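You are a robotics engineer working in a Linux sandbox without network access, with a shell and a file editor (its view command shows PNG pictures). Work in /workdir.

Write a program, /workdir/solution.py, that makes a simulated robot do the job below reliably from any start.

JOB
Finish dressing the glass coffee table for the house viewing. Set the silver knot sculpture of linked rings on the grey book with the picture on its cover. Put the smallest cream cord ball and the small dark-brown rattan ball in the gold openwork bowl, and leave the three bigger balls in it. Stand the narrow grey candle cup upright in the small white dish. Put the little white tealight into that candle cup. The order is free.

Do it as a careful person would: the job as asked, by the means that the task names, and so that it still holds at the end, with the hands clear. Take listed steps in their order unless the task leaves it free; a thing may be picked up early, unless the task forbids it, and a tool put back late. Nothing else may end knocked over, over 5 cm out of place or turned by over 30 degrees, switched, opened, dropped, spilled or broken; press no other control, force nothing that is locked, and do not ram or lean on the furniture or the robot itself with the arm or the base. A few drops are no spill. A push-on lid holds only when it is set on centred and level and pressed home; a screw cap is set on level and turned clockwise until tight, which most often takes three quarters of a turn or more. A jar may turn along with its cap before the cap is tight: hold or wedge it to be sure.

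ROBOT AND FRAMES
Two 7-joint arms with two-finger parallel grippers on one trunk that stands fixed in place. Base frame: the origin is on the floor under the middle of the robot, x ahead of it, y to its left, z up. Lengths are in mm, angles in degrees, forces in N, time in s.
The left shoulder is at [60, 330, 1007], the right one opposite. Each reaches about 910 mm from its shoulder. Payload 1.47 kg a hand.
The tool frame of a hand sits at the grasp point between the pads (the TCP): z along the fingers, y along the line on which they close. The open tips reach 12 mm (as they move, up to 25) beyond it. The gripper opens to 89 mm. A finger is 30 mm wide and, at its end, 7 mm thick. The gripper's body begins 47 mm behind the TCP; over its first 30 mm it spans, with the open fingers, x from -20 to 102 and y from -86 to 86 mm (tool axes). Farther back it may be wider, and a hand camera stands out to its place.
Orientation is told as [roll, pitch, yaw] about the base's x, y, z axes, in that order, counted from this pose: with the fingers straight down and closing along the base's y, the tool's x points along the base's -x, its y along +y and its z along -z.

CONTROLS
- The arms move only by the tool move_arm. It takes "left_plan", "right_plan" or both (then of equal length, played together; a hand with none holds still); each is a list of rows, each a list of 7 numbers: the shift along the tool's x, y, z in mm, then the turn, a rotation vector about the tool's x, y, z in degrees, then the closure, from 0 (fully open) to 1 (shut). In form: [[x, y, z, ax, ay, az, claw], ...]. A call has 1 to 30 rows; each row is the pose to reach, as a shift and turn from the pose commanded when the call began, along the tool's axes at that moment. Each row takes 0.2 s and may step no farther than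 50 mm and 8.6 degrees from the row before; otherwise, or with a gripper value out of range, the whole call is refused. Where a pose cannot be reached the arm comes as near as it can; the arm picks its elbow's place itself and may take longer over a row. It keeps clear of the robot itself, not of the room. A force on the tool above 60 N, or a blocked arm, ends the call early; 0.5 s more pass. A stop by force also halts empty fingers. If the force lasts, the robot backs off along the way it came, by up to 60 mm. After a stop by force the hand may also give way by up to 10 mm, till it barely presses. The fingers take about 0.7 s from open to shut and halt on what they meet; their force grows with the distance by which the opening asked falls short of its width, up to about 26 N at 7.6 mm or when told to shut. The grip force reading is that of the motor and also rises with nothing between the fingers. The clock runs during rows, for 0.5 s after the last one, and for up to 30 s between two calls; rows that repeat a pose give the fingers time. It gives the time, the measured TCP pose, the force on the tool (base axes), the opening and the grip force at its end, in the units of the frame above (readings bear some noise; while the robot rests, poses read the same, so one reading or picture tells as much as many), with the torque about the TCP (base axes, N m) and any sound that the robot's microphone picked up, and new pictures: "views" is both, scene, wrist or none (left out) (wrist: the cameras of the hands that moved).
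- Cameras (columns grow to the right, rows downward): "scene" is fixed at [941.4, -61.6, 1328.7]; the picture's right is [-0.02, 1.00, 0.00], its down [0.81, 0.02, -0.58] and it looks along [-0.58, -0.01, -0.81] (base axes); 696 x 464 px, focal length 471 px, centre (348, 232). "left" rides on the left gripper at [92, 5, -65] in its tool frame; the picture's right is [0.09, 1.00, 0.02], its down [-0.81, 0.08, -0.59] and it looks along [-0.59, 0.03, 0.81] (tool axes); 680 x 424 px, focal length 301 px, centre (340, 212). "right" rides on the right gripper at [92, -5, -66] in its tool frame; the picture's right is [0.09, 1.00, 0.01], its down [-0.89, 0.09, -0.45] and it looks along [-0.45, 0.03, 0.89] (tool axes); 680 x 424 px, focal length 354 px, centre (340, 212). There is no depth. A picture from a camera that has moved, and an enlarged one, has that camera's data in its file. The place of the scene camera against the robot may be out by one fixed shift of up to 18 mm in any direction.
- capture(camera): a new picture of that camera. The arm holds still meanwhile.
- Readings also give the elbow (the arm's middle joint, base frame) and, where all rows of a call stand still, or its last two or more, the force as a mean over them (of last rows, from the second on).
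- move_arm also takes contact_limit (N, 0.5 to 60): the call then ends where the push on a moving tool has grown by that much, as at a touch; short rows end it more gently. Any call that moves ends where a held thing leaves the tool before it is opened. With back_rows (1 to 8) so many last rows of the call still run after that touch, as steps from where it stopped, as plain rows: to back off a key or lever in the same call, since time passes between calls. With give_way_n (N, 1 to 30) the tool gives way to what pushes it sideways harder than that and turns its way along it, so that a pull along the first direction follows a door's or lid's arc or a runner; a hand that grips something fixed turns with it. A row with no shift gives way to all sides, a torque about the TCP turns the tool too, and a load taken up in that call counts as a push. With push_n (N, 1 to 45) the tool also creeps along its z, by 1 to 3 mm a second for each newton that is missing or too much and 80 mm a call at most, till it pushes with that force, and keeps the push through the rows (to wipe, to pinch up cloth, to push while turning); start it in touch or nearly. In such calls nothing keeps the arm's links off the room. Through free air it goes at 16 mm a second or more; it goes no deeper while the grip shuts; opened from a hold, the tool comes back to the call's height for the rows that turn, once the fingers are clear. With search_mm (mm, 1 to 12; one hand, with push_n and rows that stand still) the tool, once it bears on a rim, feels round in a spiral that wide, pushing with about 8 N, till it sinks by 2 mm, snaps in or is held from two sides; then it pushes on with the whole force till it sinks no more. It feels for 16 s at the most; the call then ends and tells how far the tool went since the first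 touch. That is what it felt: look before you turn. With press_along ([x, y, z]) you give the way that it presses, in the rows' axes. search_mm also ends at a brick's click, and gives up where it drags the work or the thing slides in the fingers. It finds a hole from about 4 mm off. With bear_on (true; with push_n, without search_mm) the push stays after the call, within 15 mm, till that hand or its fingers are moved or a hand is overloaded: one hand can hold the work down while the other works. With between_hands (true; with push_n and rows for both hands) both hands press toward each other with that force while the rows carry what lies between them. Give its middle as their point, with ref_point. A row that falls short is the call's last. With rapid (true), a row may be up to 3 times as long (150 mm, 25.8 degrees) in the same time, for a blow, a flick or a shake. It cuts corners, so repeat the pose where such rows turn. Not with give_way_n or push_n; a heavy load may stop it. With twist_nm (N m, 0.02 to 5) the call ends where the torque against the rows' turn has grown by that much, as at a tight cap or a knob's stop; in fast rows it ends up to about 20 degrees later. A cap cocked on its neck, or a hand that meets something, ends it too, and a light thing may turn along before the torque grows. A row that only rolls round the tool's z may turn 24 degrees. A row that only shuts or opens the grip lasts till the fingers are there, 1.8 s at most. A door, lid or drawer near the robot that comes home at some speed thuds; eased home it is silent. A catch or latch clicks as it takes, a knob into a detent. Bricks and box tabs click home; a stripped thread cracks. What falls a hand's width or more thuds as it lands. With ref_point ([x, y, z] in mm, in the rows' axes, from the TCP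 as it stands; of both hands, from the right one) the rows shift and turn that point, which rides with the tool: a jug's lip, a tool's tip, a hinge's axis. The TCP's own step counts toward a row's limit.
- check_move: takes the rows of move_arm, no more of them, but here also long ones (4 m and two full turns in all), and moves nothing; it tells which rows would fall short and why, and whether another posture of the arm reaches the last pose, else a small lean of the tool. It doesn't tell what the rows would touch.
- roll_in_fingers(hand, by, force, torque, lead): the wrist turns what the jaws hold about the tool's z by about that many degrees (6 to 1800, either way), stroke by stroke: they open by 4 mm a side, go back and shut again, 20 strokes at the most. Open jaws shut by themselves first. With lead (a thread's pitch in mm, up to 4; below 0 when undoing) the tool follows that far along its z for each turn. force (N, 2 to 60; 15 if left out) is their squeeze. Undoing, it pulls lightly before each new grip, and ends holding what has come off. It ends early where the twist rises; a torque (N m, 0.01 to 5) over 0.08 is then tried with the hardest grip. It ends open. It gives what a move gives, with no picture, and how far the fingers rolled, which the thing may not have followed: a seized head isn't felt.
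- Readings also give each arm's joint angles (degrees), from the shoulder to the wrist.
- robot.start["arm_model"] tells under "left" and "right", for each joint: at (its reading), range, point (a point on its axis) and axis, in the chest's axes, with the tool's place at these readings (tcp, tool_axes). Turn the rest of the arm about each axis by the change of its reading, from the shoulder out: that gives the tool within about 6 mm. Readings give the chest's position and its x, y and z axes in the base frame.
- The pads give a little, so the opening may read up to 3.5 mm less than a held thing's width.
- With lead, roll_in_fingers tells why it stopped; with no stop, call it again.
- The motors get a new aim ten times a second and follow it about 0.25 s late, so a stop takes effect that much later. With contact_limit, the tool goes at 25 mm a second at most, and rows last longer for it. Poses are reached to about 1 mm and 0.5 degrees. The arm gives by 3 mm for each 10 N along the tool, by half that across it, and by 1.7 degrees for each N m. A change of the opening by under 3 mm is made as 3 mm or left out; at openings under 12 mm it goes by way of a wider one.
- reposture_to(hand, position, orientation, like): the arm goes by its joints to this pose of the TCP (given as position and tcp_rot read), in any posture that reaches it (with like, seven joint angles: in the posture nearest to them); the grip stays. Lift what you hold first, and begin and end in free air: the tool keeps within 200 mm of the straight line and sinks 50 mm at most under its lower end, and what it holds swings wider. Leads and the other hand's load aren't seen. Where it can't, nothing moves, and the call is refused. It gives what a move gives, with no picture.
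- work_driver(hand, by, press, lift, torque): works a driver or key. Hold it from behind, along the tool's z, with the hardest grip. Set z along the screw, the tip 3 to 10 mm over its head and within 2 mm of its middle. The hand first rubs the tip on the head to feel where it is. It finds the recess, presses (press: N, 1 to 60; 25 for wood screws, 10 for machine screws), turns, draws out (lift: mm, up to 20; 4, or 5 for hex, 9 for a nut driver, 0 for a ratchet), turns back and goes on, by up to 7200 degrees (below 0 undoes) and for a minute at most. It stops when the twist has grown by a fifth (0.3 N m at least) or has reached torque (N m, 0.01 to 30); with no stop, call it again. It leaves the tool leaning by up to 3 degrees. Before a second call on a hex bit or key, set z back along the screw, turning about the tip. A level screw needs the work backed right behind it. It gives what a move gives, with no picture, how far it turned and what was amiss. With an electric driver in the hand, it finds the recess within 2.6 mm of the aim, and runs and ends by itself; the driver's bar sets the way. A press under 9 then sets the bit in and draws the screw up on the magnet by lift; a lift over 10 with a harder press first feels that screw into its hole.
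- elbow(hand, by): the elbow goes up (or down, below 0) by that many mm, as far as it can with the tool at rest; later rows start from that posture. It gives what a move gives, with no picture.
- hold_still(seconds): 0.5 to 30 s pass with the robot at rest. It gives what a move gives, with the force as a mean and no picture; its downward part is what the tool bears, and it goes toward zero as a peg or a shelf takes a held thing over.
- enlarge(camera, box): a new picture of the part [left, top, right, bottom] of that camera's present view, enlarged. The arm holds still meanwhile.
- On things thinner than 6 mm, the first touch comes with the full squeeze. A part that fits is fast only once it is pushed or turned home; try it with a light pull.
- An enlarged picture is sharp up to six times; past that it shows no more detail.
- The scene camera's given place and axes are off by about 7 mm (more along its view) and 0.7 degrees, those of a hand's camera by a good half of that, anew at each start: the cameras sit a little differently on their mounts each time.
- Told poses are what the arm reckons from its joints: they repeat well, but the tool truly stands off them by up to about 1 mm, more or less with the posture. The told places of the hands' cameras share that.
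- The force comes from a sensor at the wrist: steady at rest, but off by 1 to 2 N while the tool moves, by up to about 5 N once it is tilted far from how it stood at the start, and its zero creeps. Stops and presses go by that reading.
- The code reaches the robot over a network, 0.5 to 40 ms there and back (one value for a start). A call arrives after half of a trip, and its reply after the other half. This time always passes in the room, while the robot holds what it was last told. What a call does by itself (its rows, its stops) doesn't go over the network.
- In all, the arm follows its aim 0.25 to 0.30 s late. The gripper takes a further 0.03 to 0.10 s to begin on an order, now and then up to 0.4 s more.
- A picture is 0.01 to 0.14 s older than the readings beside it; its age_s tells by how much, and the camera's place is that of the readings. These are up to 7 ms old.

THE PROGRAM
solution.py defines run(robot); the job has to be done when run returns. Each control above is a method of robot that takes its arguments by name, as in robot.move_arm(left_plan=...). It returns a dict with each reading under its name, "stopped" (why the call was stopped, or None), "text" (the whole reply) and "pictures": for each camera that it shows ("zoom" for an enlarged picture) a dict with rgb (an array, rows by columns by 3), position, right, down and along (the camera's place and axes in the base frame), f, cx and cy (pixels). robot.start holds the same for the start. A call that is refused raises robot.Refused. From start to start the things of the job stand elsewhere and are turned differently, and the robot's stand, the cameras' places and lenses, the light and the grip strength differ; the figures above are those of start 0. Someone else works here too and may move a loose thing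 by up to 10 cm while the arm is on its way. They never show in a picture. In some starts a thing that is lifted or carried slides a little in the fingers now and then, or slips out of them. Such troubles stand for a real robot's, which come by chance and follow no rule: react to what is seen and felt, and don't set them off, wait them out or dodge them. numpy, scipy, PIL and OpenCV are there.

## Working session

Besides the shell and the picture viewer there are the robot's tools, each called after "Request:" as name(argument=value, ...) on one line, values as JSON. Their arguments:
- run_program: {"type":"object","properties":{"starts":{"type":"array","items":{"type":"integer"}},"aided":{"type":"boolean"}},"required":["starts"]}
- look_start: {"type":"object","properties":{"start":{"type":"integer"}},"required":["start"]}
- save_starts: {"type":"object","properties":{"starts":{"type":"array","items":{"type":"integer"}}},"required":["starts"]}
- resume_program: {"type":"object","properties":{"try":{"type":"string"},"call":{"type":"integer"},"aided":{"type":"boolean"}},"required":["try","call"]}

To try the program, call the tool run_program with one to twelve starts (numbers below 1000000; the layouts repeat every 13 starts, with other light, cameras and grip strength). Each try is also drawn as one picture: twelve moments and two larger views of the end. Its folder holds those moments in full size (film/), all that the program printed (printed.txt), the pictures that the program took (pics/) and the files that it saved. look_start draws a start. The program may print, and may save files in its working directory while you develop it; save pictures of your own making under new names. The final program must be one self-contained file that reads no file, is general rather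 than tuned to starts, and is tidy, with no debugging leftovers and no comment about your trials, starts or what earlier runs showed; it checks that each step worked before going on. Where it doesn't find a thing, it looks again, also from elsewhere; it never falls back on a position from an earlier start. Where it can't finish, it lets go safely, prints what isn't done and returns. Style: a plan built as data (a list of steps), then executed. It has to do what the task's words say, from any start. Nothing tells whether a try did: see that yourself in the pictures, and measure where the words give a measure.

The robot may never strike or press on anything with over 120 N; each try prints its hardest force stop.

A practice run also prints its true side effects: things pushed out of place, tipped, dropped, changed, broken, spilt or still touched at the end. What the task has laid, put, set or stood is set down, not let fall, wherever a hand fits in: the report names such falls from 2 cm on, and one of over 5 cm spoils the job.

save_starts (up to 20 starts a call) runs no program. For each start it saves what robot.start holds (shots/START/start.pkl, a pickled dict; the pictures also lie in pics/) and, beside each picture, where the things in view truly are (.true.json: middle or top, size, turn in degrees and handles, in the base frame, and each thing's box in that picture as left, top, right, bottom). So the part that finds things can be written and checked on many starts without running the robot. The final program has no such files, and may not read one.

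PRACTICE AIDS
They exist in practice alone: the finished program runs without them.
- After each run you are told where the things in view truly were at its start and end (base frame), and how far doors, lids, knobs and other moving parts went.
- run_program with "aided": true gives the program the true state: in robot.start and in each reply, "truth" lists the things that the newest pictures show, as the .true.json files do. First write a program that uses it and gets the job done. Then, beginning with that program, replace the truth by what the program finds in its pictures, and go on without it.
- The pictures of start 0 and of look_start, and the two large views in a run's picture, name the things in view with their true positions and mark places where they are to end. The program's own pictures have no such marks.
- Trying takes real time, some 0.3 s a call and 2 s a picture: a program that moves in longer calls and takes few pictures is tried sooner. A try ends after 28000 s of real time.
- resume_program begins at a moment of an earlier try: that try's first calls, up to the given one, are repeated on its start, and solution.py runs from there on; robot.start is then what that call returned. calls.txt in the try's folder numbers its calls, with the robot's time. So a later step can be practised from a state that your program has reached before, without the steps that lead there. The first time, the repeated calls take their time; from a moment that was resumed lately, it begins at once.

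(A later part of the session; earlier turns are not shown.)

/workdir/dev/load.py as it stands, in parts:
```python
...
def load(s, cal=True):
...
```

```bash
cd /workdir && ls -la . src dev && cat src/00_head.py src/10_view.py
```

```text
.:
total 44
drwxr-xr-x  8 agent agent 4096 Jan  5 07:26 .
drwxr-xr-x 22 root  root  4096 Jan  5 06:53 ..
drwxr-xr-x  2 agent agent 4096 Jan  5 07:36 dev
drwxr-xr-x  2 agent agent 4096 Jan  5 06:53 pics
drwxr-xr-x 27 agent agent 4096 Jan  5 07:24 runs
drwxr-xr-x 22 agent agent 4096 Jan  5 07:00 shots
-rw-r--r--  1 agent agent 4443 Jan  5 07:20 solution.py
drwxr-xr-x  2 agent agent 4096 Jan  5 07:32 src
drwxr-xr-x  3 agent agent 4096 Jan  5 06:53 start0

dev:
total 13396
drwxr-xr-x 2 agent agent    4096 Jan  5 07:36 .
drwxr-xr-x 8 agent agent    4096 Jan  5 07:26 ..
-rw-r--r-- 1 agent agent 1326047 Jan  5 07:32 a.png
-rw-r--r-- 1 agent agent 2518617 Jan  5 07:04 b.png
-rw-r--r-- 1 agent agent    3283 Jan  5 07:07 base.py
-rw-r--r-- 1 agent agent      39 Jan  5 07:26 build.sh
-rw-r--r-- 1 agent agent   46291 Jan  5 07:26 cal39.pkl
-rw-r--r-- 1 agent agent   47947 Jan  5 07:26 cal40.pkl
-rw-r--r-- 1 agent agent   35419 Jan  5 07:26 cal41.pkl
-rw-r--r-- 1 agent agent   48163 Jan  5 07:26 cal42.pkl
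-rw-r--r-- 1 agent agent   36955 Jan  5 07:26 cal43.pkl
-rw-r--r-- 1 agent agent   55123 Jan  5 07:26 cal44.pkl
-rw-r--r-- 1 agent agent   53371 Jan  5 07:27 cal45.pkl
-rw-r--r-- 1 agent agent   46747 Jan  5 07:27 cal46.pkl
-rw-r--r-- 1 agent agent   38131 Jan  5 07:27 cal47.pkl
-rw-r--r-- 1 agent agent   59251 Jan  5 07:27 cal48.pkl
-rw-r--r-- 1 agent agent   26755 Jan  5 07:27 cal49.pkl
-rw-r--r-- 1 agent agent   44563 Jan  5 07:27 cal50.pkl
-rw-r--r-- 1 agent agent   41251 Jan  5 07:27 cal51.pkl
-rw-r--r-- 1 agent agent    1423 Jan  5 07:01 e1.py
-rw-r--r-- 1 agent agent     890 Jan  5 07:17 e2.py
-rw-r--r-- 1 agent agent    1471 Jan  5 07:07 e3.py
-rw-r--r-- 1 agent agent    1354 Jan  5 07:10 e4.py
-rw-r--r-- 1 agent agent    1033 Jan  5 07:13 e5.py
-rw-r--r-- 1 agent agent    1160 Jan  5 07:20 e6.py
-rw-r--r-- 1 agent agent    1324 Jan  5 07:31 k1.py
-rw-r--r-- 1 agent agent    2126 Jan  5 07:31 k2.py
-rw-r--r-- 1 agent agent    2026 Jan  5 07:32 k3.py
-rw-r--r-- 1 agent agent     849 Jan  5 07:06 kin.py
-rw-r--r-- 1 agent agent     528 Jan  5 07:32 knot.npy
-rw-r--r-- 1 agent agent     636 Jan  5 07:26 load.py
-rw-r--r-- 1 agent agent     716 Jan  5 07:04 sheet.py
-rw-r--r-- 1 agent agent 3050017 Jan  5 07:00 sheet0.png
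-rw-r--r-- 1 agent agent 2949740 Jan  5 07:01 sheet12.png
-rw-r--r-- 1 agent agent 3144512 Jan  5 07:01 sheet6.png
-rw-r--r-- 1 agent agent   22938 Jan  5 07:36 sol.py
-rw-r--r-- 1 agent agent     689 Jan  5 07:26 t1.py
-rw-r--r-- 1 agent agent     757 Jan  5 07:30 t2.py
-rw-r--r-- 1 agent agent    1821 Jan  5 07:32 t3.py
-rw-r--r-- 1 agent agent    1035 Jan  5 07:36 t4.py

src:
total 40
drwxr-xr-x 2 agent agent 4096 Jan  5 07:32 .
drwxr-xr-x 8 agent agent 4096 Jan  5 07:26 ..
-rw-r--r-- 1 agent agent 1418 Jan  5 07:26 00_head.py
-rw-r--r-- 1 agent agent 8344 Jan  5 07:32 10_view.py
-rw-r--r-- 1 agent agent 6706 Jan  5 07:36 20_shape.py
-rw-r--r-- 1 agent agent 6470 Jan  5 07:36 30_find.py
"""Dress the glass coffee table: knot on the book, small balls in the bowl, cup in the dish, tealight in the cup.

Things are found by matching the outlines of simple shape models against the edges in the hand
cameras' pictures. Lengths are in mm, angles in degrees, all in the base frame.
"""
import itertools
from dataclasses import dataclass, field, replace

import cv2
import numpy as np
from scipy import ndimage
from scipy.optimize import least_squares
from scipy.spatial.transform import Rotation

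HANDS = ("left", "right")
SIDE = {"left": 1.0, "right": -1.0}
UP = np.array([0.0, 0.0, 1.0])
FINGERS_DOWN = np.diag([-1.0, 1.0, -1.0])
FULL_OPENING = 89.0


# ---------------------------------------------------------------- geometry

def unit(v):
    return v / np.maximum(np.linalg.norm(v, axis=-1, keepdims=True), 1e-9)


def turn(axes, angles):
    return Rotation.from_euler(axes, angles, degrees=True).as_matrix()


def heading(v):
    return float(np.degrees(np.arctan2(v[1], v[0])))


def direction(yaw):
    return np.array([np.cos(np.radians(yaw)), np.sin(np.radians(yaw)), 0.0])


def wrapped(angle):
    return (angle + 180.0) % 360.0 - 180.0


def flat_distance(a, b):
    return float(np.hypot(a[0] - b[0], a[1] - b[1]))


def tip_reach(opening):
    """How far the fingertips stand beyond the TCP: they swing on 55 mm links."""
    return float(np.sqrt(55.0 ** 2 - (opening / 2 - 9.5) ** 2) - 30.2)


# ---------------------------------------------------------------- pictures

class View:
    """One picture of a hand camera, with the pose of the hand and the camera's mount error."""

    def __init__(self, picture, hand, pose, opening, mount):
        self.rgb = np.ascontiguousarray(picture["rgb"])
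        self.hand, self.pose, self.opening = hand, pose, opening
        self.focal = picture["f"]
        self.middle = np.array([picture["cx"], picture["cy"]]) - 0.5
        self.told_eye = np.array(picture["position"], float)
        self.told_axes = np.column_stack([picture["right"], picture["down"], picture["along"]])
        self.set_mount(mount)
        self.clear = self._clear_of_fingers()
        # Log brightness and two colour differences: in these, shade only adds an offset.
        red, green, blue = np.moveaxis(np.log(self.rgb.astype(np.float32) + 20.0), -1, 0)
        self.tones = np.dstack([(red + green + blue) / 3, red - blue, (red + blue) / 2 - green])
        self._edges = {}

    def set_mount(self, mount):
        self.eye = self.told_eye + self.told_axes @ mount[:3]
        self.axes = self.told_axes @ Rotation.from_rotvec(mount[3:], degrees=True).as_matrix()

    def project(self, points):
        local = (points - self.eye) @ self.axes
        return local[..., :2] / np.maximum(local[..., 2:], 1.0) * self.focal + self.middle

    def pixels_per_mm(self, place):
        return self.focal / max(np.linalg.norm(place - self.eye), 60.0)

    def rays(self, pixels):
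        flat = (pixels - self.middle) / self.focal
        return unit(np.concatenate([flat, np.ones_like(flat[..., :1])], -1) @ self.axes.T)

    def outline(self, points, tangents, radii):
        """Pixels and edge normals of the outline of tubes (of sharp edges, where the radius is 0)."""
        local = np.moveaxis((points - self.eye) @ self.axes, -1, 0).astype(np.float32, order="C")
        tx, ty, tz = np.moveaxis(tangents @ self.axes, -1, 0).astype(np.float32, order="C")
        distance = np.sqrt((local * local).sum(0))
        sx, sy, sz = sight = local / distance
        side = np.stack([ty * sz - tz * sy, tz * sx - tx * sz, tx * sy - ty * sx])
        sine = np.clip(radii.astype(np.float32) / distance, -0.9, 0.9)
        normal = side * np.sqrt((1 - sine * sine) / ((side * side).sum(0) + 1e-9)) - sight * sine
        local += normal * (sine * distance)
        pixels = local[:2] * (self.focal / np.maximum(local[2], 1e-3))
        normal = normal[:2] / np.sqrt(normal[0] ** 2 + normal[1] ** 2 + 1e-9)
        return np.moveaxis(pixels, 0, -1) + self.middle.astype(np.float32), np.moveaxis(normal, 0, -1)

    def cells(self, pixels):
        """Rows and columns of the pixels; those outside land on the border, which is never clear."""
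        height, width = self.rgb.shape[:2]
        return (np.clip(pixels[..., 1] + 0.5, 0, height - 1).astype(np.intp),
                np.clip(pixels[..., 0] + 0.5, 0, width - 1).astype(np.intp))

    def _clear_of_fingers(self):
        clear = np.zeros(self.rgb.shape[:2], np.uint8)
        clear[3:-3, 3:-3] = 1
        position, axes = self.pose
        tip, pad = tip_reach(self.opening), self.opening / 2
        blocks = [((-16, 16), (pad - 0.5, pad + 8), (tip - 14, tip + 1)),
                  ((-16, 16), (pad - 0.5, pad + 13), (tip - 45, tip - 9)),
                  ((-12, 12), (pad - 3, pad + 42), (-75, tip - 38)),
                  ((-20, 20), (0, 50), (-75, -48))]
        for block, side in itertools.product(blocks, (1, -1)):
            corners = np.array(list(itertools.product(*block))) * [1, side, 1]
            pixels = self.project(position + corners @ axes.T)
            cv2.fillConvexPoly(clear, cv2.convexHull(np.rint(pixels).astype(np.int32)), 0)
        return cv2.erode(clear, np.ones((7, 7), np.uint8)) > 0

    def edges(self, blur):
        """Per pixel the edge normal as a doubled-angle vector: of length near 1 on a clear edge, else near 0."""
        if blur not in self._edges:
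            tones = cv2.GaussianBlur(self.tones, (0, 0), max(0.7, 0.4 * blur))
            gx, gy = (cv2.Scharr(tones, cv2.CV_32F, *order, scale=1 / 32) for order in ((1, 0), (0, 1)))
            tensor = np.dstack([(gx * gx - gy * gy).sum(-1), (2 * gx * gy).sum(-1), (gx * gx + gy * gy).sum(-1)])
            tensor *= self.clear[..., None] / np.sqrt(tensor[..., 2:] + 1e-4)
            tensor = cv2.GaussianBlur(tensor, (0, 0), blur)
            self._edges[blur] = tensor[..., :2] / (tensor[..., 2:] + 0.012 / np.sqrt(blur, dtype=np.float32))
        return self._edges[blur]

    def nearest_edges(self, pixels, normals, reach):
        """Shift along each normal to the most likely edge within reach (pixels), and how far that edge is trusted."""
        steps = np.arange(-np.ceil(reach) - 2, np.ceil(reach) + 2.1, 0.5)
        line = pixels[:, None] + normals[:, None] * steps[:, None]
        along = normals[:, None, ::-1] * [1, -1]
        profile = np.mean([cv2.remap(self.tones, (line + k * along).astype(np.float32), None, cv2.INTER_LINEAR,
                                     borderMode=cv2.BORDER_REPLICATE) for k in (-2, -1, 0, 1, 2)], 0)
        slope = 2 * np.linalg.norm(ndimage.gaussian_filter1d(profile, 1.2, axis=1, order=1), axis=2)
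        before, here, after = slope[:, :-2], slope[:, 1:-1], slope[:, 2:]
        merit = (here >= before) * (here > after) * here / (here + 0.04) * np.exp(-(steps[1:-1] / reach) ** 2)
        pick = np.arange(len(pixels)), merit.argmax(1)
        bend = np.minimum(before[pick] - 2 * here[pick] + after[pick], -1e-9)
        shift = steps[1:-1][pick[1]] + np.clip(0.25 * (before[pick] - after[pick]) / bend, -0.25, 0.25)
        return shift, merit[pick] * self.clear[self.cells(pixels)]


def ray_gaps(first, second, pixels_first, pixels_second):
    """For matched pixels of two views: by how many pixels their rays miss each other, and where they meet."""
    a, b = first.rays(pixels_first), second.rays(pixels_second)
    base = second.eye - first.eye
    across = np.cross(a, b)
    sine = np.maximum(np.linalg.norm(across, axis=1), 1e-6)
    depth_a = (np.cross(base, b) * across).sum(1) / sine ** 2
    spread = np.hypot(np.linalg.norm(np.cross(base, a), axis=1), np.linalg.norm(np.cross(base, b), axis=1))
    return across @ base / spread * first.focal, first.eye + a * depth_a[:, None]


def match_views(views):
    """Pairs of views with the pixels at which they show the same features."""
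    sift = cv2.SIFT_create(nfeatures=1200, contrastThreshold=0.012, enable_precise_upscale=True)
    features = []
    for view in views:
        keys, descriptors = sift.detectAndCompute(cv2.cvtColor(view.rgb, cv2.COLOR_RGB2GRAY), view.clear.astype(np.uint8))
        if len(keys) > 1:
            features.append((view, np.array([key.pt for key in keys]), unit(descriptors)))
    pairs = []
    for (first, at_first, look_first), (second, at_second, look_second) in itertools.combinations(features, 2):
        if np.linalg.norm(first.eye - second.eye) < 60:
            continue
        unlike = 1 - look_first @ look_second.T
        best, runner_up = np.partition(unlike, 1, axis=1)[:, :2].T
        distinct = best < 0.6 * runner_up
        a, b = at_first[distinct], at_second[unlike.argmin(1)[distinct]]
        gaps, points = ray_gaps(first, second, a, b)
        good = (np.abs(gaps) < 9) & (points[:, 2] > -80) & (points[:, 2] < 620)
        if good.sum() >= 8:
            pairs.append((first, second, a[good], b[good]))
    return pairs


def calibrate(views):
    """Find each hand camera's mount error, so that rays to shared features meet; also gives these features in space."""
    pairs = match_views(views)
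    expected = np.tile([4.0, 4.0, 4.0, 0.4, 0.4, 0.4], 2)

    def misfit(values):
        for view in views:
            view.set_mount(values.reshape(2, 6)[HANDS.index(view.hand)])
        return np.concatenate([ray_gaps(*pair)[0] for pair in pairs] + [0.3 * values / expected] * 20)

    values = np.zeros(12)
    for tolerance in (2.0, 0.6):
        values = least_squares(misfit, values, loss="cauchy", f_scale=tolerance, x_scale=expected, max_nfev=12).x
    misfit(values)
    cloud = [points[np.abs(gaps) < 1.2] for gaps, points in (ray_gaps(*pair) for pair in pairs)]
    return dict(zip(HANDS, values.reshape(2, 6))), np.concatenate(cloud + [np.zeros((0, 3))])
```

```bash
cd /workdir && cat src/20_shape.py src/30_find.py
```

```text
# ---------------------------------------------------------------- shapes

@dataclass(frozen=True)
class Shape:
    """Samples of the lines that outline a thing; one with a facing shows only from that side."""
    points: np.ndarray
    tangents: np.ndarray
    radii: np.ndarray
    facing: np.ndarray

    def __add__(self, other):
        return Shape(*(np.concatenate(pair) for pair in zip(vars(self).values(), vars(other).values())))

    def thinned(self, count):
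        picks = np.unique(np.linspace(0, len(self.points), count, endpoint=False).astype(int))
        return Shape(*(values[picks] for values in vars(self).values()))


def oval(centre, first, second, count, tube=0.0, outward=False):
    angles = np.linspace(0, 2 * np.pi, count, endpoint=False)[:, None]
    spokes = np.cos(angles) * first + np.sin(angles) * second
    return Shape(spokes + centre, unit(np.cos(angles) * second - np.sin(angles) * first),
                 np.full(count, tube), unit(spokes) * outward)


def circle(radius, height, count, **more):
    return oval(UP * height, [radius, 0, 0], [0, radius, 0], count, **more)


def sphere(radius, centre=0 * UP):
    return oval(centre, [1e-3, 0, 0], [0, 1e-3, 0], 40, radius)


def line(start, end, count, tube=0.0):
    points = np.linspace(start, end, 2 * count + 1)[1::2]
    return Shape(points, np.tile(unit(np.subtract(end, start)), (count, 1)), np.full(count, tube), 0 * points)


def flanks(radius, height, count):
    return line(0 * UP, height * UP, count, radius) + line(0 * UP, height * UP, count, -radius)


def rectangle(left, right, near, far, count):
    corners = [[left, near, 0.0], [right, near, 0.0], [right, far, 0.0], [left, far, 0.0]]
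    return joined(line(corners[k - 1], corners[k], count) for k in range(4))


def joined(shapes):
    first, *rest = shapes
    return sum(rest, first)


def tube_oval(centre, first, second, count, tube):
    return oval(centre, first, second, count, tube) + oval(centre, first, second, count, -tube)


KNOT_TUBE = 10.2
KNOT_RINGS = np.array([  # centre and two half axes of each ring
    [[-61.8, 0.1, 11.4], [40.1, 2.3, -0.6], [-1.0, 34.4, 1.9]],
    [[-23.1, -0.9, 42.7], [13.5, 28.8, -1.5], [-10.0, 1.7, 30.6]],
    [[11.2, -0.8, 38.3], [-8.0, 23.9, 0.1], [4.1, -0.2, 24.4]],
    [[46.0, -0.9, 41.9], [32.6, 19.0, 15.0], [3.0, -11.3, 24.8]],
    [[61.6, -0.7, 10.9], [40.6, -0.5, 2.0], [0.3, 34.4, 1.8]]])


def knot_shape():
    """The outlines of the rings, without the stretches that lie under other rings."""
    shape = joined(tube_oval(*ring, 26, KNOT_TUBE) for ring in KNOT_RINGS)
    flank = shape.points + shape.radii[:, None] * unit(np.cross(shape.tangents, -UP))
    apart = shape.points[None] - flank[:, None]
    covered = ((np.hypot(apart[..., 0], apart[..., 1]) < KNOT_TUBE - 2) & (apart[..., 2] > 0)).any(1)
    return Shape(*(values[~covered] for values in vars(shape).values()))


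@dataclass(frozen=True, eq=False)
class Kind:
    """What one sort of thing looks like at its usual size, and how it is searched for."""
    name: str
    shape: Shape
    half: tuple          # half its length and width
    bottom: float
    top: float
    step: float          # mesh of the search grid
    enough: float        # the support from which it counts as found
    yaws: tuple = (0.0,)
    boxy: bool = False


BOOK = Kind("grey book", rectangle(-120, 120, -93, 93, 12) + rectangle(-96, 96, -71, 38, 9)
            + line([-96, -27, 0.0], [96, -27, 0.0], 14), (120, 93), -22, 0, 8, 0.5, tuple(range(0, 360, 6)), True)
UNDER_BOOK = Kind("black book", rectangle(-145, 145, -115.5, 115.5, 16),
                  (145, 115.5), -36, 0, 5, 0.3, tuple(range(0, 180, 3)), True)
BOWL = Kind("bowl", tube_oval(134 * UP, [166, 0, 0], [0, 166, 0], 60, 3.5), (171, 171), 0, 138, 8, 0.25)
DISH = Kind("dish", circle(49.5, 22, 48), (50, 50), 0, 22, 5, 0.5)
CUP = Kind("candle cup", circle(31, 84, 28) + circle(27, 84, 28) + circle(29.3, 5, 20, outward=True) + flanks(30.3, 84, 7),
           (31, 31), 0, 84, 5, 0.42)
TEALIGHT = Kind("tealight", circle(17, 14.5, 32), (17.3, 17.3), 0, 15.4, 3.5, 0.5)
KNOT = Kind("knot", knot_shape(), (112, 46), 0, 84, 8, 0.27, tuple(range(0, 360, 10)), True)
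BALL = Kind("small ball", sphere(31.5), (32, 32), -31, 32, 5, 0.4)
BIG_RADIUS = 42.3
BIG_CENTRES = np.array([49 * direction(yaw) for yaw in (0, 120, 240)])
BIG_BALLS = Kind("three big balls", joined(sphere(BIG_RADIUS, centre) for centre in BIG_CENTRES),
                 (91, 91), -BIG_RADIUS, BIG_RADIUS, 5, 0.2, tuple(range(0, 120, 6)))
DISH_FLOOR = 7.5


@dataclass(frozen=True, eq=False)
class Thing:
    """A thing of some kind at a pose and size, with how well the pictures bear that out."""
    kind: Kind
    place: np.ndarray
    axes: np.ndarray = field(default_factory=lambda: np.eye(3))
    scale: np.ndarray = field(default_factory=lambda: np.ones(3))
    score: float = 0.0

    def point(self, local):
        return self.place + (self.scale * local) @ self.axes.T

    def outline(self, view):
        shape = self.kind.shape
        return view.outline(self.point(shape.points), shape.tangents @ self.axes.T, shape.radii * self.scale[1])

    def faces(self, view):
        shape = self.kind.shape
        return ((view.eye - self.point(shape.points)) * (shape.facing @ self.axes.T)).sum(1) >= 0

    def varied(self, change):
        """Shifted by change[:3], turned by change[3:6], grown by change[6] percent and stretched by change[7:]."""
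        return replace(self, place=self.place + change[:3], scale=self.scale * (1 + (change[6] + change[7:]) / 100),
                       axes=Rotation.from_rotvec(change[3:6], degrees=True).as_matrix() @ self.axes)

    def gap(self, points):
        """Level distance of points from the thing's footprint; below 0 inside it."""
        local = np.abs((points - self.middle) @ turn("z", self.yaw))[..., :2]
        if not self.kind.boxy:
            return np.linalg.norm(local, axis=-1) - self.radius
        beyond = local - self.scale[:2] * self.kind.half
        return np.linalg.norm(np.maximum(beyond, 0), axis=-1) + np.minimum(beyond.max(-1), 0)

    @property
    def middle(self):
        return self.point(UP * (self.kind.bottom + self.kind.top) / 2)

    @property
    def radius(self):
        return float(self.kind.half[0] * self.scale[0])

    @property
    def top(self):
        return float(self.place[2] + self.kind.top * self.scale[2])

    @property
    def bottom(self):
        return float(self.place[2] + self.kind.bottom * self.scale[2])

    @property
    def yaw(self):
        return heading(self.axes[:, 0])

    @property
    def tilt(self):
        return float(np.degrees(np.arccos(np.clip(self.axes[2, 2], -1, 1))))


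# ---------------------------------------------------------------- finding things

def support(views, thing, places, slack, samples=1000):
    """How well edges follow the thing's outline to within the slack, were it at each of the places (1 at best)."""
    shape = thing.kind.shape.thinned(samples)
    offsets, tangents, facing = (v @ thing.axes.T for v in (thing.scale * shape.points, shape.tangents, shape.facing))
    extent = np.linalg.norm(offsets, axis=1).max() + np.abs(shape.radii).max()
    total, count = np.zeros(len(places)), np.zeros(len(places))
    for view in views:
        depth = np.maximum((places - view.eye) @ view.axes[:, 2], 1.0)[:, None]
        rows = np.flatnonzero((np.abs(view.project(places) - view.middle) < view.middle + extent * view.focal / depth).all(1))
        if not len(rows):
            continue
        wanted = slack * view.pixels_per_mm(places[rows].mean(0))
        edges = view.edges(min((1, 2, 3, 5, 8), key=lambda blur: abs(blur - wanted)))
        for part in np.array_split(rows, len(rows) * len(offsets) // 20000 + 1):
            pixels, normals = view.outline(places[part, None] + offsets, tangents, shape.radii * thing.scale[1])
            cells = view.cells(pixels)
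            seen = view.clear[cells] & ((view.eye - places[part]) @ facing.T >= (offsets * facing).sum(1))
            edge, nx, ny = edges[cells], normals[..., 0], normals[..., 1]
            total[part] += ((edge[..., 0] * (nx * nx - ny * ny) + edge[..., 1] * (2 * nx * ny)) * seen).sum(1)
            count[part] += seen.sum(1)
    return total / np.maximum(count, len(offsets) * (0.35 + 0.15 * len(views)))


def freedom(level=10.0, height=5.0, tilt=0.0, yaw=0.0, size=0.0, stretch=0.0):
    """How far a fit may change a thing, in the order of Thing.varied."""
    return np.array([level, level, height, tilt, tilt, yaw, size, stretch, stretch, stretch])


def refine(views, thing, limits, reach=5.0):
    """Pull the thing's outline onto the nearest edges."""
    free = np.flatnonzero(limits)
    stiffness = np.diag(1.0 / limits[free] ** 2)
    change = np.zeros(len(limits))
    views = [view for view in views if view.clear[view.cells(thing.outline(view)[0])].any()]
    for within in np.geomspace(reach, 1.5, 7):
        now = thing.varied(change)
        nudged = [thing.varied(change + 0.2 * np.eye(len(limits))[k]) for k in free]
        curvature, pull = stiffness.copy(), -stiffness @ change[free]
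        for view in views:
            pixels, normals = now.outline(view)
            shift, trust = view.nearest_edges(pixels, normals, max(1.5, within * view.pixels_per_mm(now.place)))
            slopes = np.column_stack([((other.outline(view)[0] - pixels) * normals).sum(1) / 0.2 for other in nudged])
            weighted = slopes * (0.5 * trust * now.faces(view))[:, None]
            curvature += weighted.T @ slopes
            pull += weighted.T @ shift
        change[free] += np.linalg.solve(curvature, pull)
    return thing.varied(change)


def scored(views, thing):
    return replace(thing, score=float(support(views, thing, thing.place[None], 1.0)[0]))


def grid(centre, reach, step, heights=(0.0,)):
    reach = np.broadcast_to(reach, 2)
    xs, ys = (step * np.arange(-(r // step), r // step + 1) for r in reach)
    return np.stack(np.meshgrid(xs, ys, heights), -1).reshape(-1, 3) + centre


def search(views, like, places, limits, attitudes=None, tries=5):
    """The best fits, best first, of a thing like this one at any of the places."""
    kind = like.kind
    if attitudes is None:
        attitudes = [turn("z", yaw) for yaw in kind.yaws]
    if not len(places):
        return []
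    posed = [replace(like, axes=axes) for axes in attitudes]
    rough = np.array([support(views, thing, places, 0.55 * kind.step, 16) for thing in posed])
    promising = rough >= np.sort(rough, axis=None)[-min(rough.size, 300 + rough.size // 30)]
    scores = np.full(rough.shape, -1.0)
    for thing, row, picks in zip(posed, scores, promising):
        if picks.any():
            row[picks] = support(views, thing, places[picks], 0.45 * kind.step, 90)
    fits = []
    while len(fits) < tries and scores.max() > 0:
        attitude, index = np.unravel_index(scores.argmax(), scores.shape)
        fits.append(scored(views, refine(views, replace(posed[attitude], place=places[index]), limits, kind.step)))
        alike = [np.trace(axes.T @ attitudes[attitude]) > 2.8 for axes in attitudes]
        scores[np.ix_(alike, np.linalg.norm(places - places[index], axis=1) < 2.6 * kind.step)] = -1.0
    return sorted(fits, key=lambda fit: -fit.score)


def distinct(fits, spacing):
    """The well supported fits that are not the same thing over again."""
    kept = []
    for fit in fits:
        if fit.score >= fit.kind.enough and all(np.linalg.norm(fit.place - other.place) > spacing for other in kept):
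            kept.append(fit)
    return kept


def outside(places, things, margin=0.0):
    for thing in things:
        places = places[thing.gap(places) > margin]
    return places


def surface_look(views, ball):
    """How rough a ball's face is all over and in all directions, and how brown it is."""
    looks = []
    for view in views:
        rim, _ = ball.outline(view)
        patch = rim.mean(0) + (rim - rim.mean(0)) * np.array([0.3, 0.55, 0.75])[:, None, None]
        cells = view.cells(patch.reshape(-1, 2))
        seen = view.clear[cells]
        if seen.mean() > 0.5:
            blur = 0.6 * view.pixels_per_mm(ball.place)
            brightness = cv2.GaussianBlur(view.tones[..., 0], (0, 0), blur)
            grain = np.sqrt(np.abs(cv2.cornerMinEigenVal(brightness, int(8 * blur) + 2))) * blur
            looks.append([np.percentile(grain[cells][seen], 25), np.median(view.tones[cells][seen, 1])])
    return np.median(looks, axis=0) if looks else np.zeros(2)


def find_book(views, cloud):
    """The lettering on the cover is the densest level patch of features at a coffee table's height."""
    cloud = cloud[cloud[:, 2] > 300]
    for _ in range(3):
        if len(cloud) < 5:
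            break
        near = (np.abs(cloud[:, None] - cloud[None]) < [100, 100, 3]).all(2)
        patch = near[near.sum(1).argmax()]
        centre = np.median(cloud[patch], axis=0)
        fits = search(views, Thing(BOOK, centre), grid(centre, 120, BOOK.step), freedom(yaw=8, size=6, stretch=3))
        if distinct(fits, 0):
            return fits[0]
        cloud = cloud[~patch]
    return None
```

```bash
cd /workdir && cat dev/base.py dev/e6.py dev/load.py dev/t3.py dev/t4.py dev/build.sh dev/sheet.py; ls runs | tail -50
```

```text
import numpy as np, cv2, pickle, json
from scipy.spatial.transform import Rotation as Rot
DOWN = np.diag([-1.0, 1.0, -1.0])
def orient(yaw=0., pitch=0., roll=0.):
    return Rot.from_euler('xyz', [roll, pitch, yaw], degrees=True).as_matrix() @ DOWN
def project(p, X):
    d = np.asarray(X, float) - p['position']
    z = d @ p['along']
    return np.stack([p['cx'] + p['f'] * (d @ p['right']) / z, p['cy'] + p['f'] * (d @ p['down']) / z], -1)
class Rig:
    def __init__(s, robot):
        s.robot = robot; s.last = robot.start; s.claw = {'left': 0., 'right': 0.}; s.truth = {}; s.note(robot.start)
    def note(s, r):
        if 'left_position' in r: s.last = r
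        t = r.get('truth')
        if t:
            if isinstance(t, dict): t = t.get('things', t)
            for x in t: s.truth[x['name']] = x
        return r
    def pose(s, h):
        r = s.last[h + '_tcp_rot']
        return np.array(s.last[h + '_position']), orient(r[2], r[1], r[0])
    def rows(s, h, p, R=None, claw=None, step=40., turn=8.):
        p0, R0 = s.pose(h)
        if R is None: R = R0
        d = R0.T @ (np.asarray(p, float) - p0); w = Rot.from_matrix(R0.T @ R).as_rotvec(degrees=True)
        n = int(max(1, np.ceil(np.linalg.norm(d) / step), np.ceil(np.linalg.norm(w) / turn)))
        c = s.claw[h] if claw is None else claw
        return [[*map(float, d * i / n), *map(float, w * i / n), float(c)] for i in range(1, n + 1)]
    def go(s, h, p, R=None, claw=None, step=40., turn=8., **kw):
        if R is None: R = s.pose(h)[1]
        if claw is not None: s.claw[h] = claw
        while True:
            rows = s.rows(h, p, R, claw, step, turn)
            r = s.note(s.robot.move_arm(**{h + '_plan': rows[:30]}, **kw))
            if len(rows) <= 30 or r['stopped']: break
        if r['stopped']: print('stopped', r['stopped'])
        for k in r:
            if 'out of reach' in k: print('  !!', r[k][-130:])
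        return r
    def grip(s, h, claw, n=1, **kw):
        s.claw[h] = claw
        return s.note(s.robot.move_arm(**{h + '_plan': [[0, 0, 0, 0, 0, 0, claw]] * n}, **kw))
    def show(s, h, tag=''):
        r = s.last
        print(tag, 't', r['t'], r[h + '_position'], r[h + '_tcp_rot'], 'F', r[h + '_contact_force'], 'T', r[h + '_ft_torque'], 'w', r[h + '_width'], r[h + '_finger_force'])
    def cap(s, cam):
        return s.note(s.robot.capture(camera=cam))['pictures'][cam]
    def zoom(s, cam, pic, X, half):
        u = project(pic, X); k = half * pic['f'] / ((np.asarray(X) - pic['position']) @ pic['along'])
        H, W = pic['rgb'].shape[:2]
        box = [int(max(0, u[0] - k * 1.5)), int(max(0, u[1] - k)), int(min(W, u[0] + k * 1.5)), int(min(H, u[1] + k))]
        r = s.note(s.robot.enlarge(camera=cam, box=box))
        return r['pictures']['zoom']
    def at(s, n):
        t = s.truth[n]; return np.array(t.get('centre', t.get('top')))

SH = {'left': np.array([60., 330, 1007]), 'right': np.array([60., -330, 1007])}
def lean(az, tilt, spin):
    return Rot.from_euler('ZYZ', [az, -tilt, spin], degrees=True).as_matrix() @ DOWN
def azim(h, X):
    return np.degrees(np.arctan2(X[1] - SH[h][1], X[0] - SH[h][0]))
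def unwind(g, h, p):
    sg = 1 if h == 'left' else -1
    g.go(h, (g.pose(h)[0] + p) / 2, orient(80 * sg)); g.go(h, p, orient(150 * sg))
def run(robot):
    g = Rig(robot)
    out = []
    def nat(h, P, tilt, spin):
        sg = 1 if h == 'left' else -1
        a = azim(h, P); R = lean(a, tilt, 180 + spin)
        e = Rot.from_matrix(R @ DOWN).as_euler('xyz', degrees=True)
        g.note(robot.reposture_to(hand=h, position=[float(v) for v in P], orientation=e.tolist(), like=[float(-sg * a), 50, 0, 100, 0, 40, 0]))
    for h, sg in (('left', 1), ('right', -1)): nat(h, [400, sg * 480, 760], 0, 0)
    for h, sg in (('left', 1), ('right', -1)):
        for x, y, z, tilt, spin in ((400, 330, 700, 25, 0), (620, 330, 700, 25, 0), (600, 160, 680, 5, 70), (620, 0, 690, 25, 20), (480, -80, 700, 0, -50), (400, 60, 680, 25, 30), (420, 190, 700, 0, 100)):
            P = np.array([x, sg * y, z]); 
            r = g.go(h, P, lean(azim(h, P), tilt, 180 + sg * spin), views='wrist', step=48, turn=8.5)
            out.append(dict(r['pictures'][h], hand=h, pose=g.pose(h), width=r[h + '_width'], joints=r[h + '_joint angles']))
        nat(h, [400, sg * 480, 760], 0, 0)
    T = robot.capture(camera='scene')['truth']
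    pickle.dump(dict(views=out, truth=g.truth, last=T), open('survey.pkl', 'wb'))
import sys, glob, pickle, os, time, numpy as np, cv2
sys.path.insert(0,'/workdir/dev')
import sol
from sol import *
np.set_printoptions(precision=1, suppress=True, linewidth=170)
def load(s, cal=True):
    d=pickle.load(open(sorted(glob.glob(f'/workdir/runs/*_start{s}/survey.pkl'))[-1],'rb'))
    f=f'/workdir/dev/cal{s}.pkl'
    mk=lambda m:[View(v,v['hand'],v['pose'],v['width'],m[v['hand']]) for v in d['views']]
    m={h:np.zeros(6) for h in HANDS}; cloud=None
    if cal:
        if not os.path.exists(f): pickle.dump(calibrate(mk(m)),open(f,'wb'))
        m,cloud=pickle.load(open(f,'rb'))
    return mk(m), d['truth'], cloud, m
from load import *
def err(f,t):
    return '%s %.2f'%(np.round(f.place[:2]-np.array(t.get('centre',t.get('top')))[:2],1).tolist(),f.score)
def run(s):
    o=[]; t0=time.time(); V,T,cloud,m=load(s); tz=T['tealight']['foot_top_z'][0]
    b=find_book(V,cloud); o.append('book '+err(b,T['grey design book']))
    c=b.place-UP*22*b.scale[0]; u=search(V,Thing(UNDER_BOOK,c,scale=np.full(3,b.scale[:2].mean())),grid(c,45,5),freedom(yaw=5,size=1,height=1))[0]
    if 'black photo book' in T: o.append('under '+err(u,T['black photo book']))
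    table=b.place[2]-58*b.scale[:2].mean(); o.append('table %.1f'%(table-tz)); known=[u]
    for kind,name in ((BOWL,'openwork bowl'),(DISH,'trinket dish'),(CUP,'narrow candle cup'),(KNOT,'knot sculpture'),(TEALIGHT,'tealight'),(BALL,'small rattan ball')):
        t1=time.time(); c=np.array([500,0,table-kind.bottom]); P=outside(grid(c,(330,620),kind.step),[u],10)
        f=search(V,Thing(kind,c),P,freedom(yaw=8*(kind is KNOT),size=5),tries=8)
        k=[]
        for x in f:
            if all(np.linalg.norm(x.place-y.place)>10 or abs(wrapped(x.yaw-y.yaw))>10 for y in k): k.append(x)
        if kind is BALL:
            k[:2]=sorted(k[:2],key=lambda x:flat_distance(x.place,T[name]['centre'])); o.append('cream '+err(k.pop(1),T['small cotton cord ball']))
        o.append('%s %s/%.2f z%.1f'%(kind.name[-4:],err(k[0],T[name]),k[1].score if len(k)>1 else 0,k[0].bottom-tz))
        if kind is BOWL:
            c=k[0].place+UP*73; f=distinct(search(V,Thing(BIG_BALL,c),grid(c,100,5,(0,8)),freedom(size=5),tries=8),60); o.append('big '+str([(round(x.score,2),int(x.place[2]-tz)) for x in f]))
    return '%d %.0fs '%(s,time.time()-t0)+' | '.join(o)
if __name__=='__main__':
    from multiprocessing import Pool
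    for r in Pool(2).map(run,range(39,52)): print(r.replace(', ',','))
from load import *
def run(s):
    o=[]; V,T,cloud,m=load(s); tz=T['tealight']['foot_top_z'][0]
    c=np.array([500,0,tz+31]); f=search(V,Thing(BALL,c),grid(c,(330,620),5),freedom(size=5),tries=7)
    for x in f:
        tag=''.join(k for k,n in (('R','small rattan ball'),('C','small cotton cord ball')) if flat_distance(x.place,T[n]['centre'])<20)
        l=surface_look(V,x); o.append('%s %d,%d,%d'%(tag,x.score*100,l[0]*1000,l[1]*100))
    t=T['openwork bowl']; c=np.array([*t.get('centre',t.get('top'))[:2],tz])
    b=search(V,Thing(BOWL,c),grid(c,40,8),freedom(size=5,tilt=3,level=20))[0]
    o.append('bowl %.2f %s tilt %.1f'%(b.score,(b.point(134*UP)-c).round(0),b.tilt)); c=c+UP*73
    g=search(V,Thing(BIG_BALLS,c),grid(c,25,5),freedom(size=4,yaw=6))[0]
    o.append('trio %.2f %.1f'%(g.score,np.linalg.norm(g.point(BIG_CENTRES)-T['medium twine ball']['centre'],axis=1).min()))
    return '%d '%s+' |'.join(o)
if __name__=='__main__':
    from multiprocessing import Pool
    for r in Pool(2).map(run,range(39,52)): print(r)
cd /workdir; cat src/*.py > dev/sol.py
import sys
from PIL import Image, ImageDraw
def sheet(files, out, cols=2, scale=1.0):
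    ims=[Image.open(f).convert('RGB') if isinstance(f,str) else Image.fromarray(f) for f in files]
    ims=[i.resize((int(i.width*scale),int(i.height*scale)),Image.LANCZOS) for i in ims]
    w=max(i.width for i in ims); h=max(i.height for i in ims)
    rows=(len(ims)+cols-1)//cols
    S=Image.new('RGB',(w*cols,h*rows))
    for k,i in enumerate(ims):
        if isinstance(files[k],str): ImageDraw.Draw(i).text((3,3),'/'.join(files[k].split('/')[-3::2]),fill=(255,255,0))
        S.paste(i,(w*(k%cols),h*(k//cols)))
    S.save(out)
if __name__=='__main__':
    sheet(sys.argv[4:],sys.argv[1],int(sys.argv[2]),float(sys.argv[3]))
002_start9
003_start3
004_start7
005_start2
006_start2
007_start2
008_start0
008_start13
008_start15
008_start2
008_start26
008_start28
009_start39
010_start40
010_start41
010_start42
010_start43
010_start44
010_start45
010_start46
010_start47
010_start48
010_start49
010_start50
010_start51
```

View /workdir/start0/pics/000_scene.png

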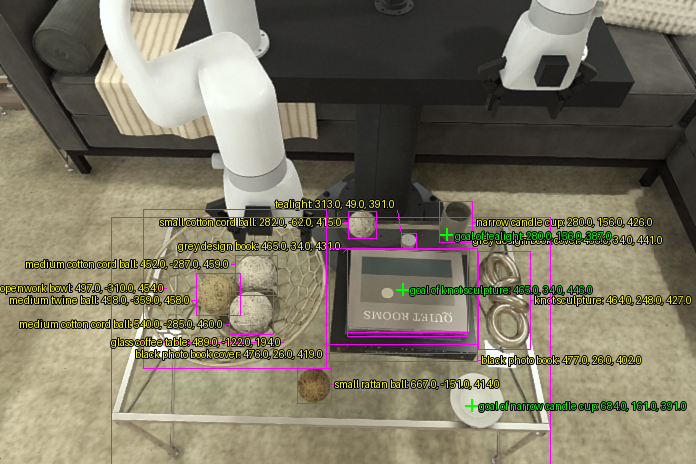

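```bash
cd /workdir/dev && cat > lay.py <<'E'
import pickle,glob,numpy as np
for s in range(39,52):
    T=pickle.load(open(sorted(glob.glob(f'/workdir/runs/*_start{s}/survey.pkl'))[-1],'rb'))['truth']
    o=[]
    for n,k in (('openwork bowl','bowl'),('grey design book','book'),('knot sculpture','knot'),('narrow candle cup','cup'),('tealight','tea'),('small cotton cord ball','cream'),('trinket dish','dish'),('small rattan ball','rat')):
        t=T[n];c=np.array(t.get('centre',t.get('top')))
        d=[np.linalg.norm(c-[60,y,1007]) for y in (330,-330)]
        o.append('%s %d,%d(%d/%d)'%(k,c[0],c[1],d[0],d[1])+(' y%d'%t['yaw'] if k in('book','knot') else ''))
    print(s%13,'z%d'%T['tealight']['foot_top_z'][0],' '.join(o))
print(T['knot sculpture'],T['openwork bowl'],T['glass coffee table'])
E
python lay.py; ls ../runs/010_start40/pics | head -40; python sheet.py a.png 3 0.62 $(ls ../runs/010_start42/pics/*.png | grep -v scene | tail -14 | head -12)
```

```text
0 z383 bowl 497,-310(952/705) book 465,34(763/792) y-91 knot 464,248(711/913) y180 cup 280,156(645/788) tea 313,49(722/766) cream 282,-62(743/686) dish 684,161(892/1004) rat 658,-148(968/861)
1 z388 bowl 461,295(680/923) book 450,-72(800/738) y-91 knot 453,-276(924/700) y-4 cup 623,-176(951/820) tea 667,-34(935/910) cream 668,160(862/977) dish 260,-128(790/674) rat 274,2(707/709)
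2 z392 bowl 487,-288(929/695) book 538,72(785/843) y85 knot 525,264(740/946) y174 cup 330,251(638/859) tea 347,79(716/786) cream 313,-74(754/686) dish 742,179(925/1045) rat 690,-165(992/875)
3 z385 bowl 468,334(686/955) book 486,-17(796/782) y-98 knot 510,-250(936/739) y-175 cup 704,-223(1027/872) tea 718,-135(1013/920) cream 686,-43(938/907) dish 306,-184(837/677) rat 318,49(703/747)
4 z398 bowl 460,260(676/894) book 475,-87(812/738) y-83 knot 478,-313(952/703) y-2 cup 664,-253(1013/832) tea 674,-146(982/878) cream 673,38(891/919) dish 271,-167(808/658) rat 301,23(698/719)
5 z389 bowl 452,317(674/934) book 476,-49(801/760) y-85 knot 495,-246(923/726) y1 cup 680,-137(966/868) tea 688,-30(946/925) cream 663,58(884/926) dish 290,-190(833/666) rat 289,62(685/742)
6 z406 bowl 546,297(722/955) book 522,-93(836/759) y-81 knot 530,-289(957/731) y-4 cup 724,-281(1061/869) tea 706,-184(1016/888) cream 732,61(921/964) dish 311,-85(766/689) rat 303,34(687/719)
7 z379 bowl 498,327(712/969) book 475,-64(814/760) y-93 knot 465,-263(925/713) y-7 cup 634,-280(1022/822) tea 639,-58(932/890) cream 676,67(897/945) dish 274,-44(755/716) rat 308,160(670/812)
8 z393 bowl 480,245(693/896) book 510,-108(846/757) y-162 knot 534,-301(974/743) y2 cup 707,-290(1063/864) tea 724,-198(1042/908) cream 712,-60(957/915) dish 309,-202(843/667) rat 262,10(695/705)
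9 z391 bowl 406,278(649/888) book 486,-77(817/752) y81 knot 394,-315(924/662) y6 cup 668,-296(1044/836) tea 665,-154(984/875) cream 656,42(883/914) dish 265,-167(811/662) rat 254,-1(700/699)
10 z391 bowl 441,272(668/897) book 508,-83(834/765) y-168 knot 560,-289(981/763) y-143 cup 738,-150(1009/905) tea 705,-60(968/926) cream 695,31(913/935) dish 333,-179(838/683) rat 309,2(716/718)
11 z392 bowl 453,348(673/955) book 478,-40(794/761) y-97 knot 496,-241(917/723) y0 cup 670,-236(1010/842) tea 683,-21(937/923) cream 684,92(887/953) dish 267,-94(769/684) rat 260,49(679/725)
12 z384 bowl 486,348(698/973) book 501,17(790/804) y-95 knot 470,-206(891/722) y167 cup 667,-218(1003/847) tea 666,17(918/930) cream 675,108(882/959) dish 273,39(712/748) rat 304,185(657/822)
{'name': 'knot sculpture', 'centre': [470.0, -206.0, 425.0], 'size': [232.0, 99.0, 92.0], 'yaw': 167.0, 'tilt': 0, 'foot_top_z': [379.0, 471.0]} {'name': 'openwork bowl', 'centre': [486.0, 348.0, 454.0], 'size': [345.0, 336.0, 139.0], 'yaw': 96.0, 'tilt': 0, 'foot_top_z': [384.0, 523.0]} {'name': 'glass coffee table', 'centre': [480.0, 143.0, 195.0], 'size': [863.0, 492.0, 379.0], 'yaw': -94.0, 'tilt': 0, 'foot_top_z': [5.0, 384.0]}
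000_left.json
000_left.png
000_right.json
000_right.png
000_scene.json
000_scene.png
004_left.json
004_left.png
005_left.json
005_left.png
006_left.json
006_left.png
008_left.json
008_left.png
009_left.json
009_left.png
011_left.json
011_left.png
012_left.json
012_left.png
015_right.json
015_right.png
016_right.json
016_right.png
018_right.json
018_right.png
019_right.json
019_right.png
021_right.json
021_right.png
022_right.json
022_right.png
024_right.json
024_right.png
027_scene.json
027_scene.png
```

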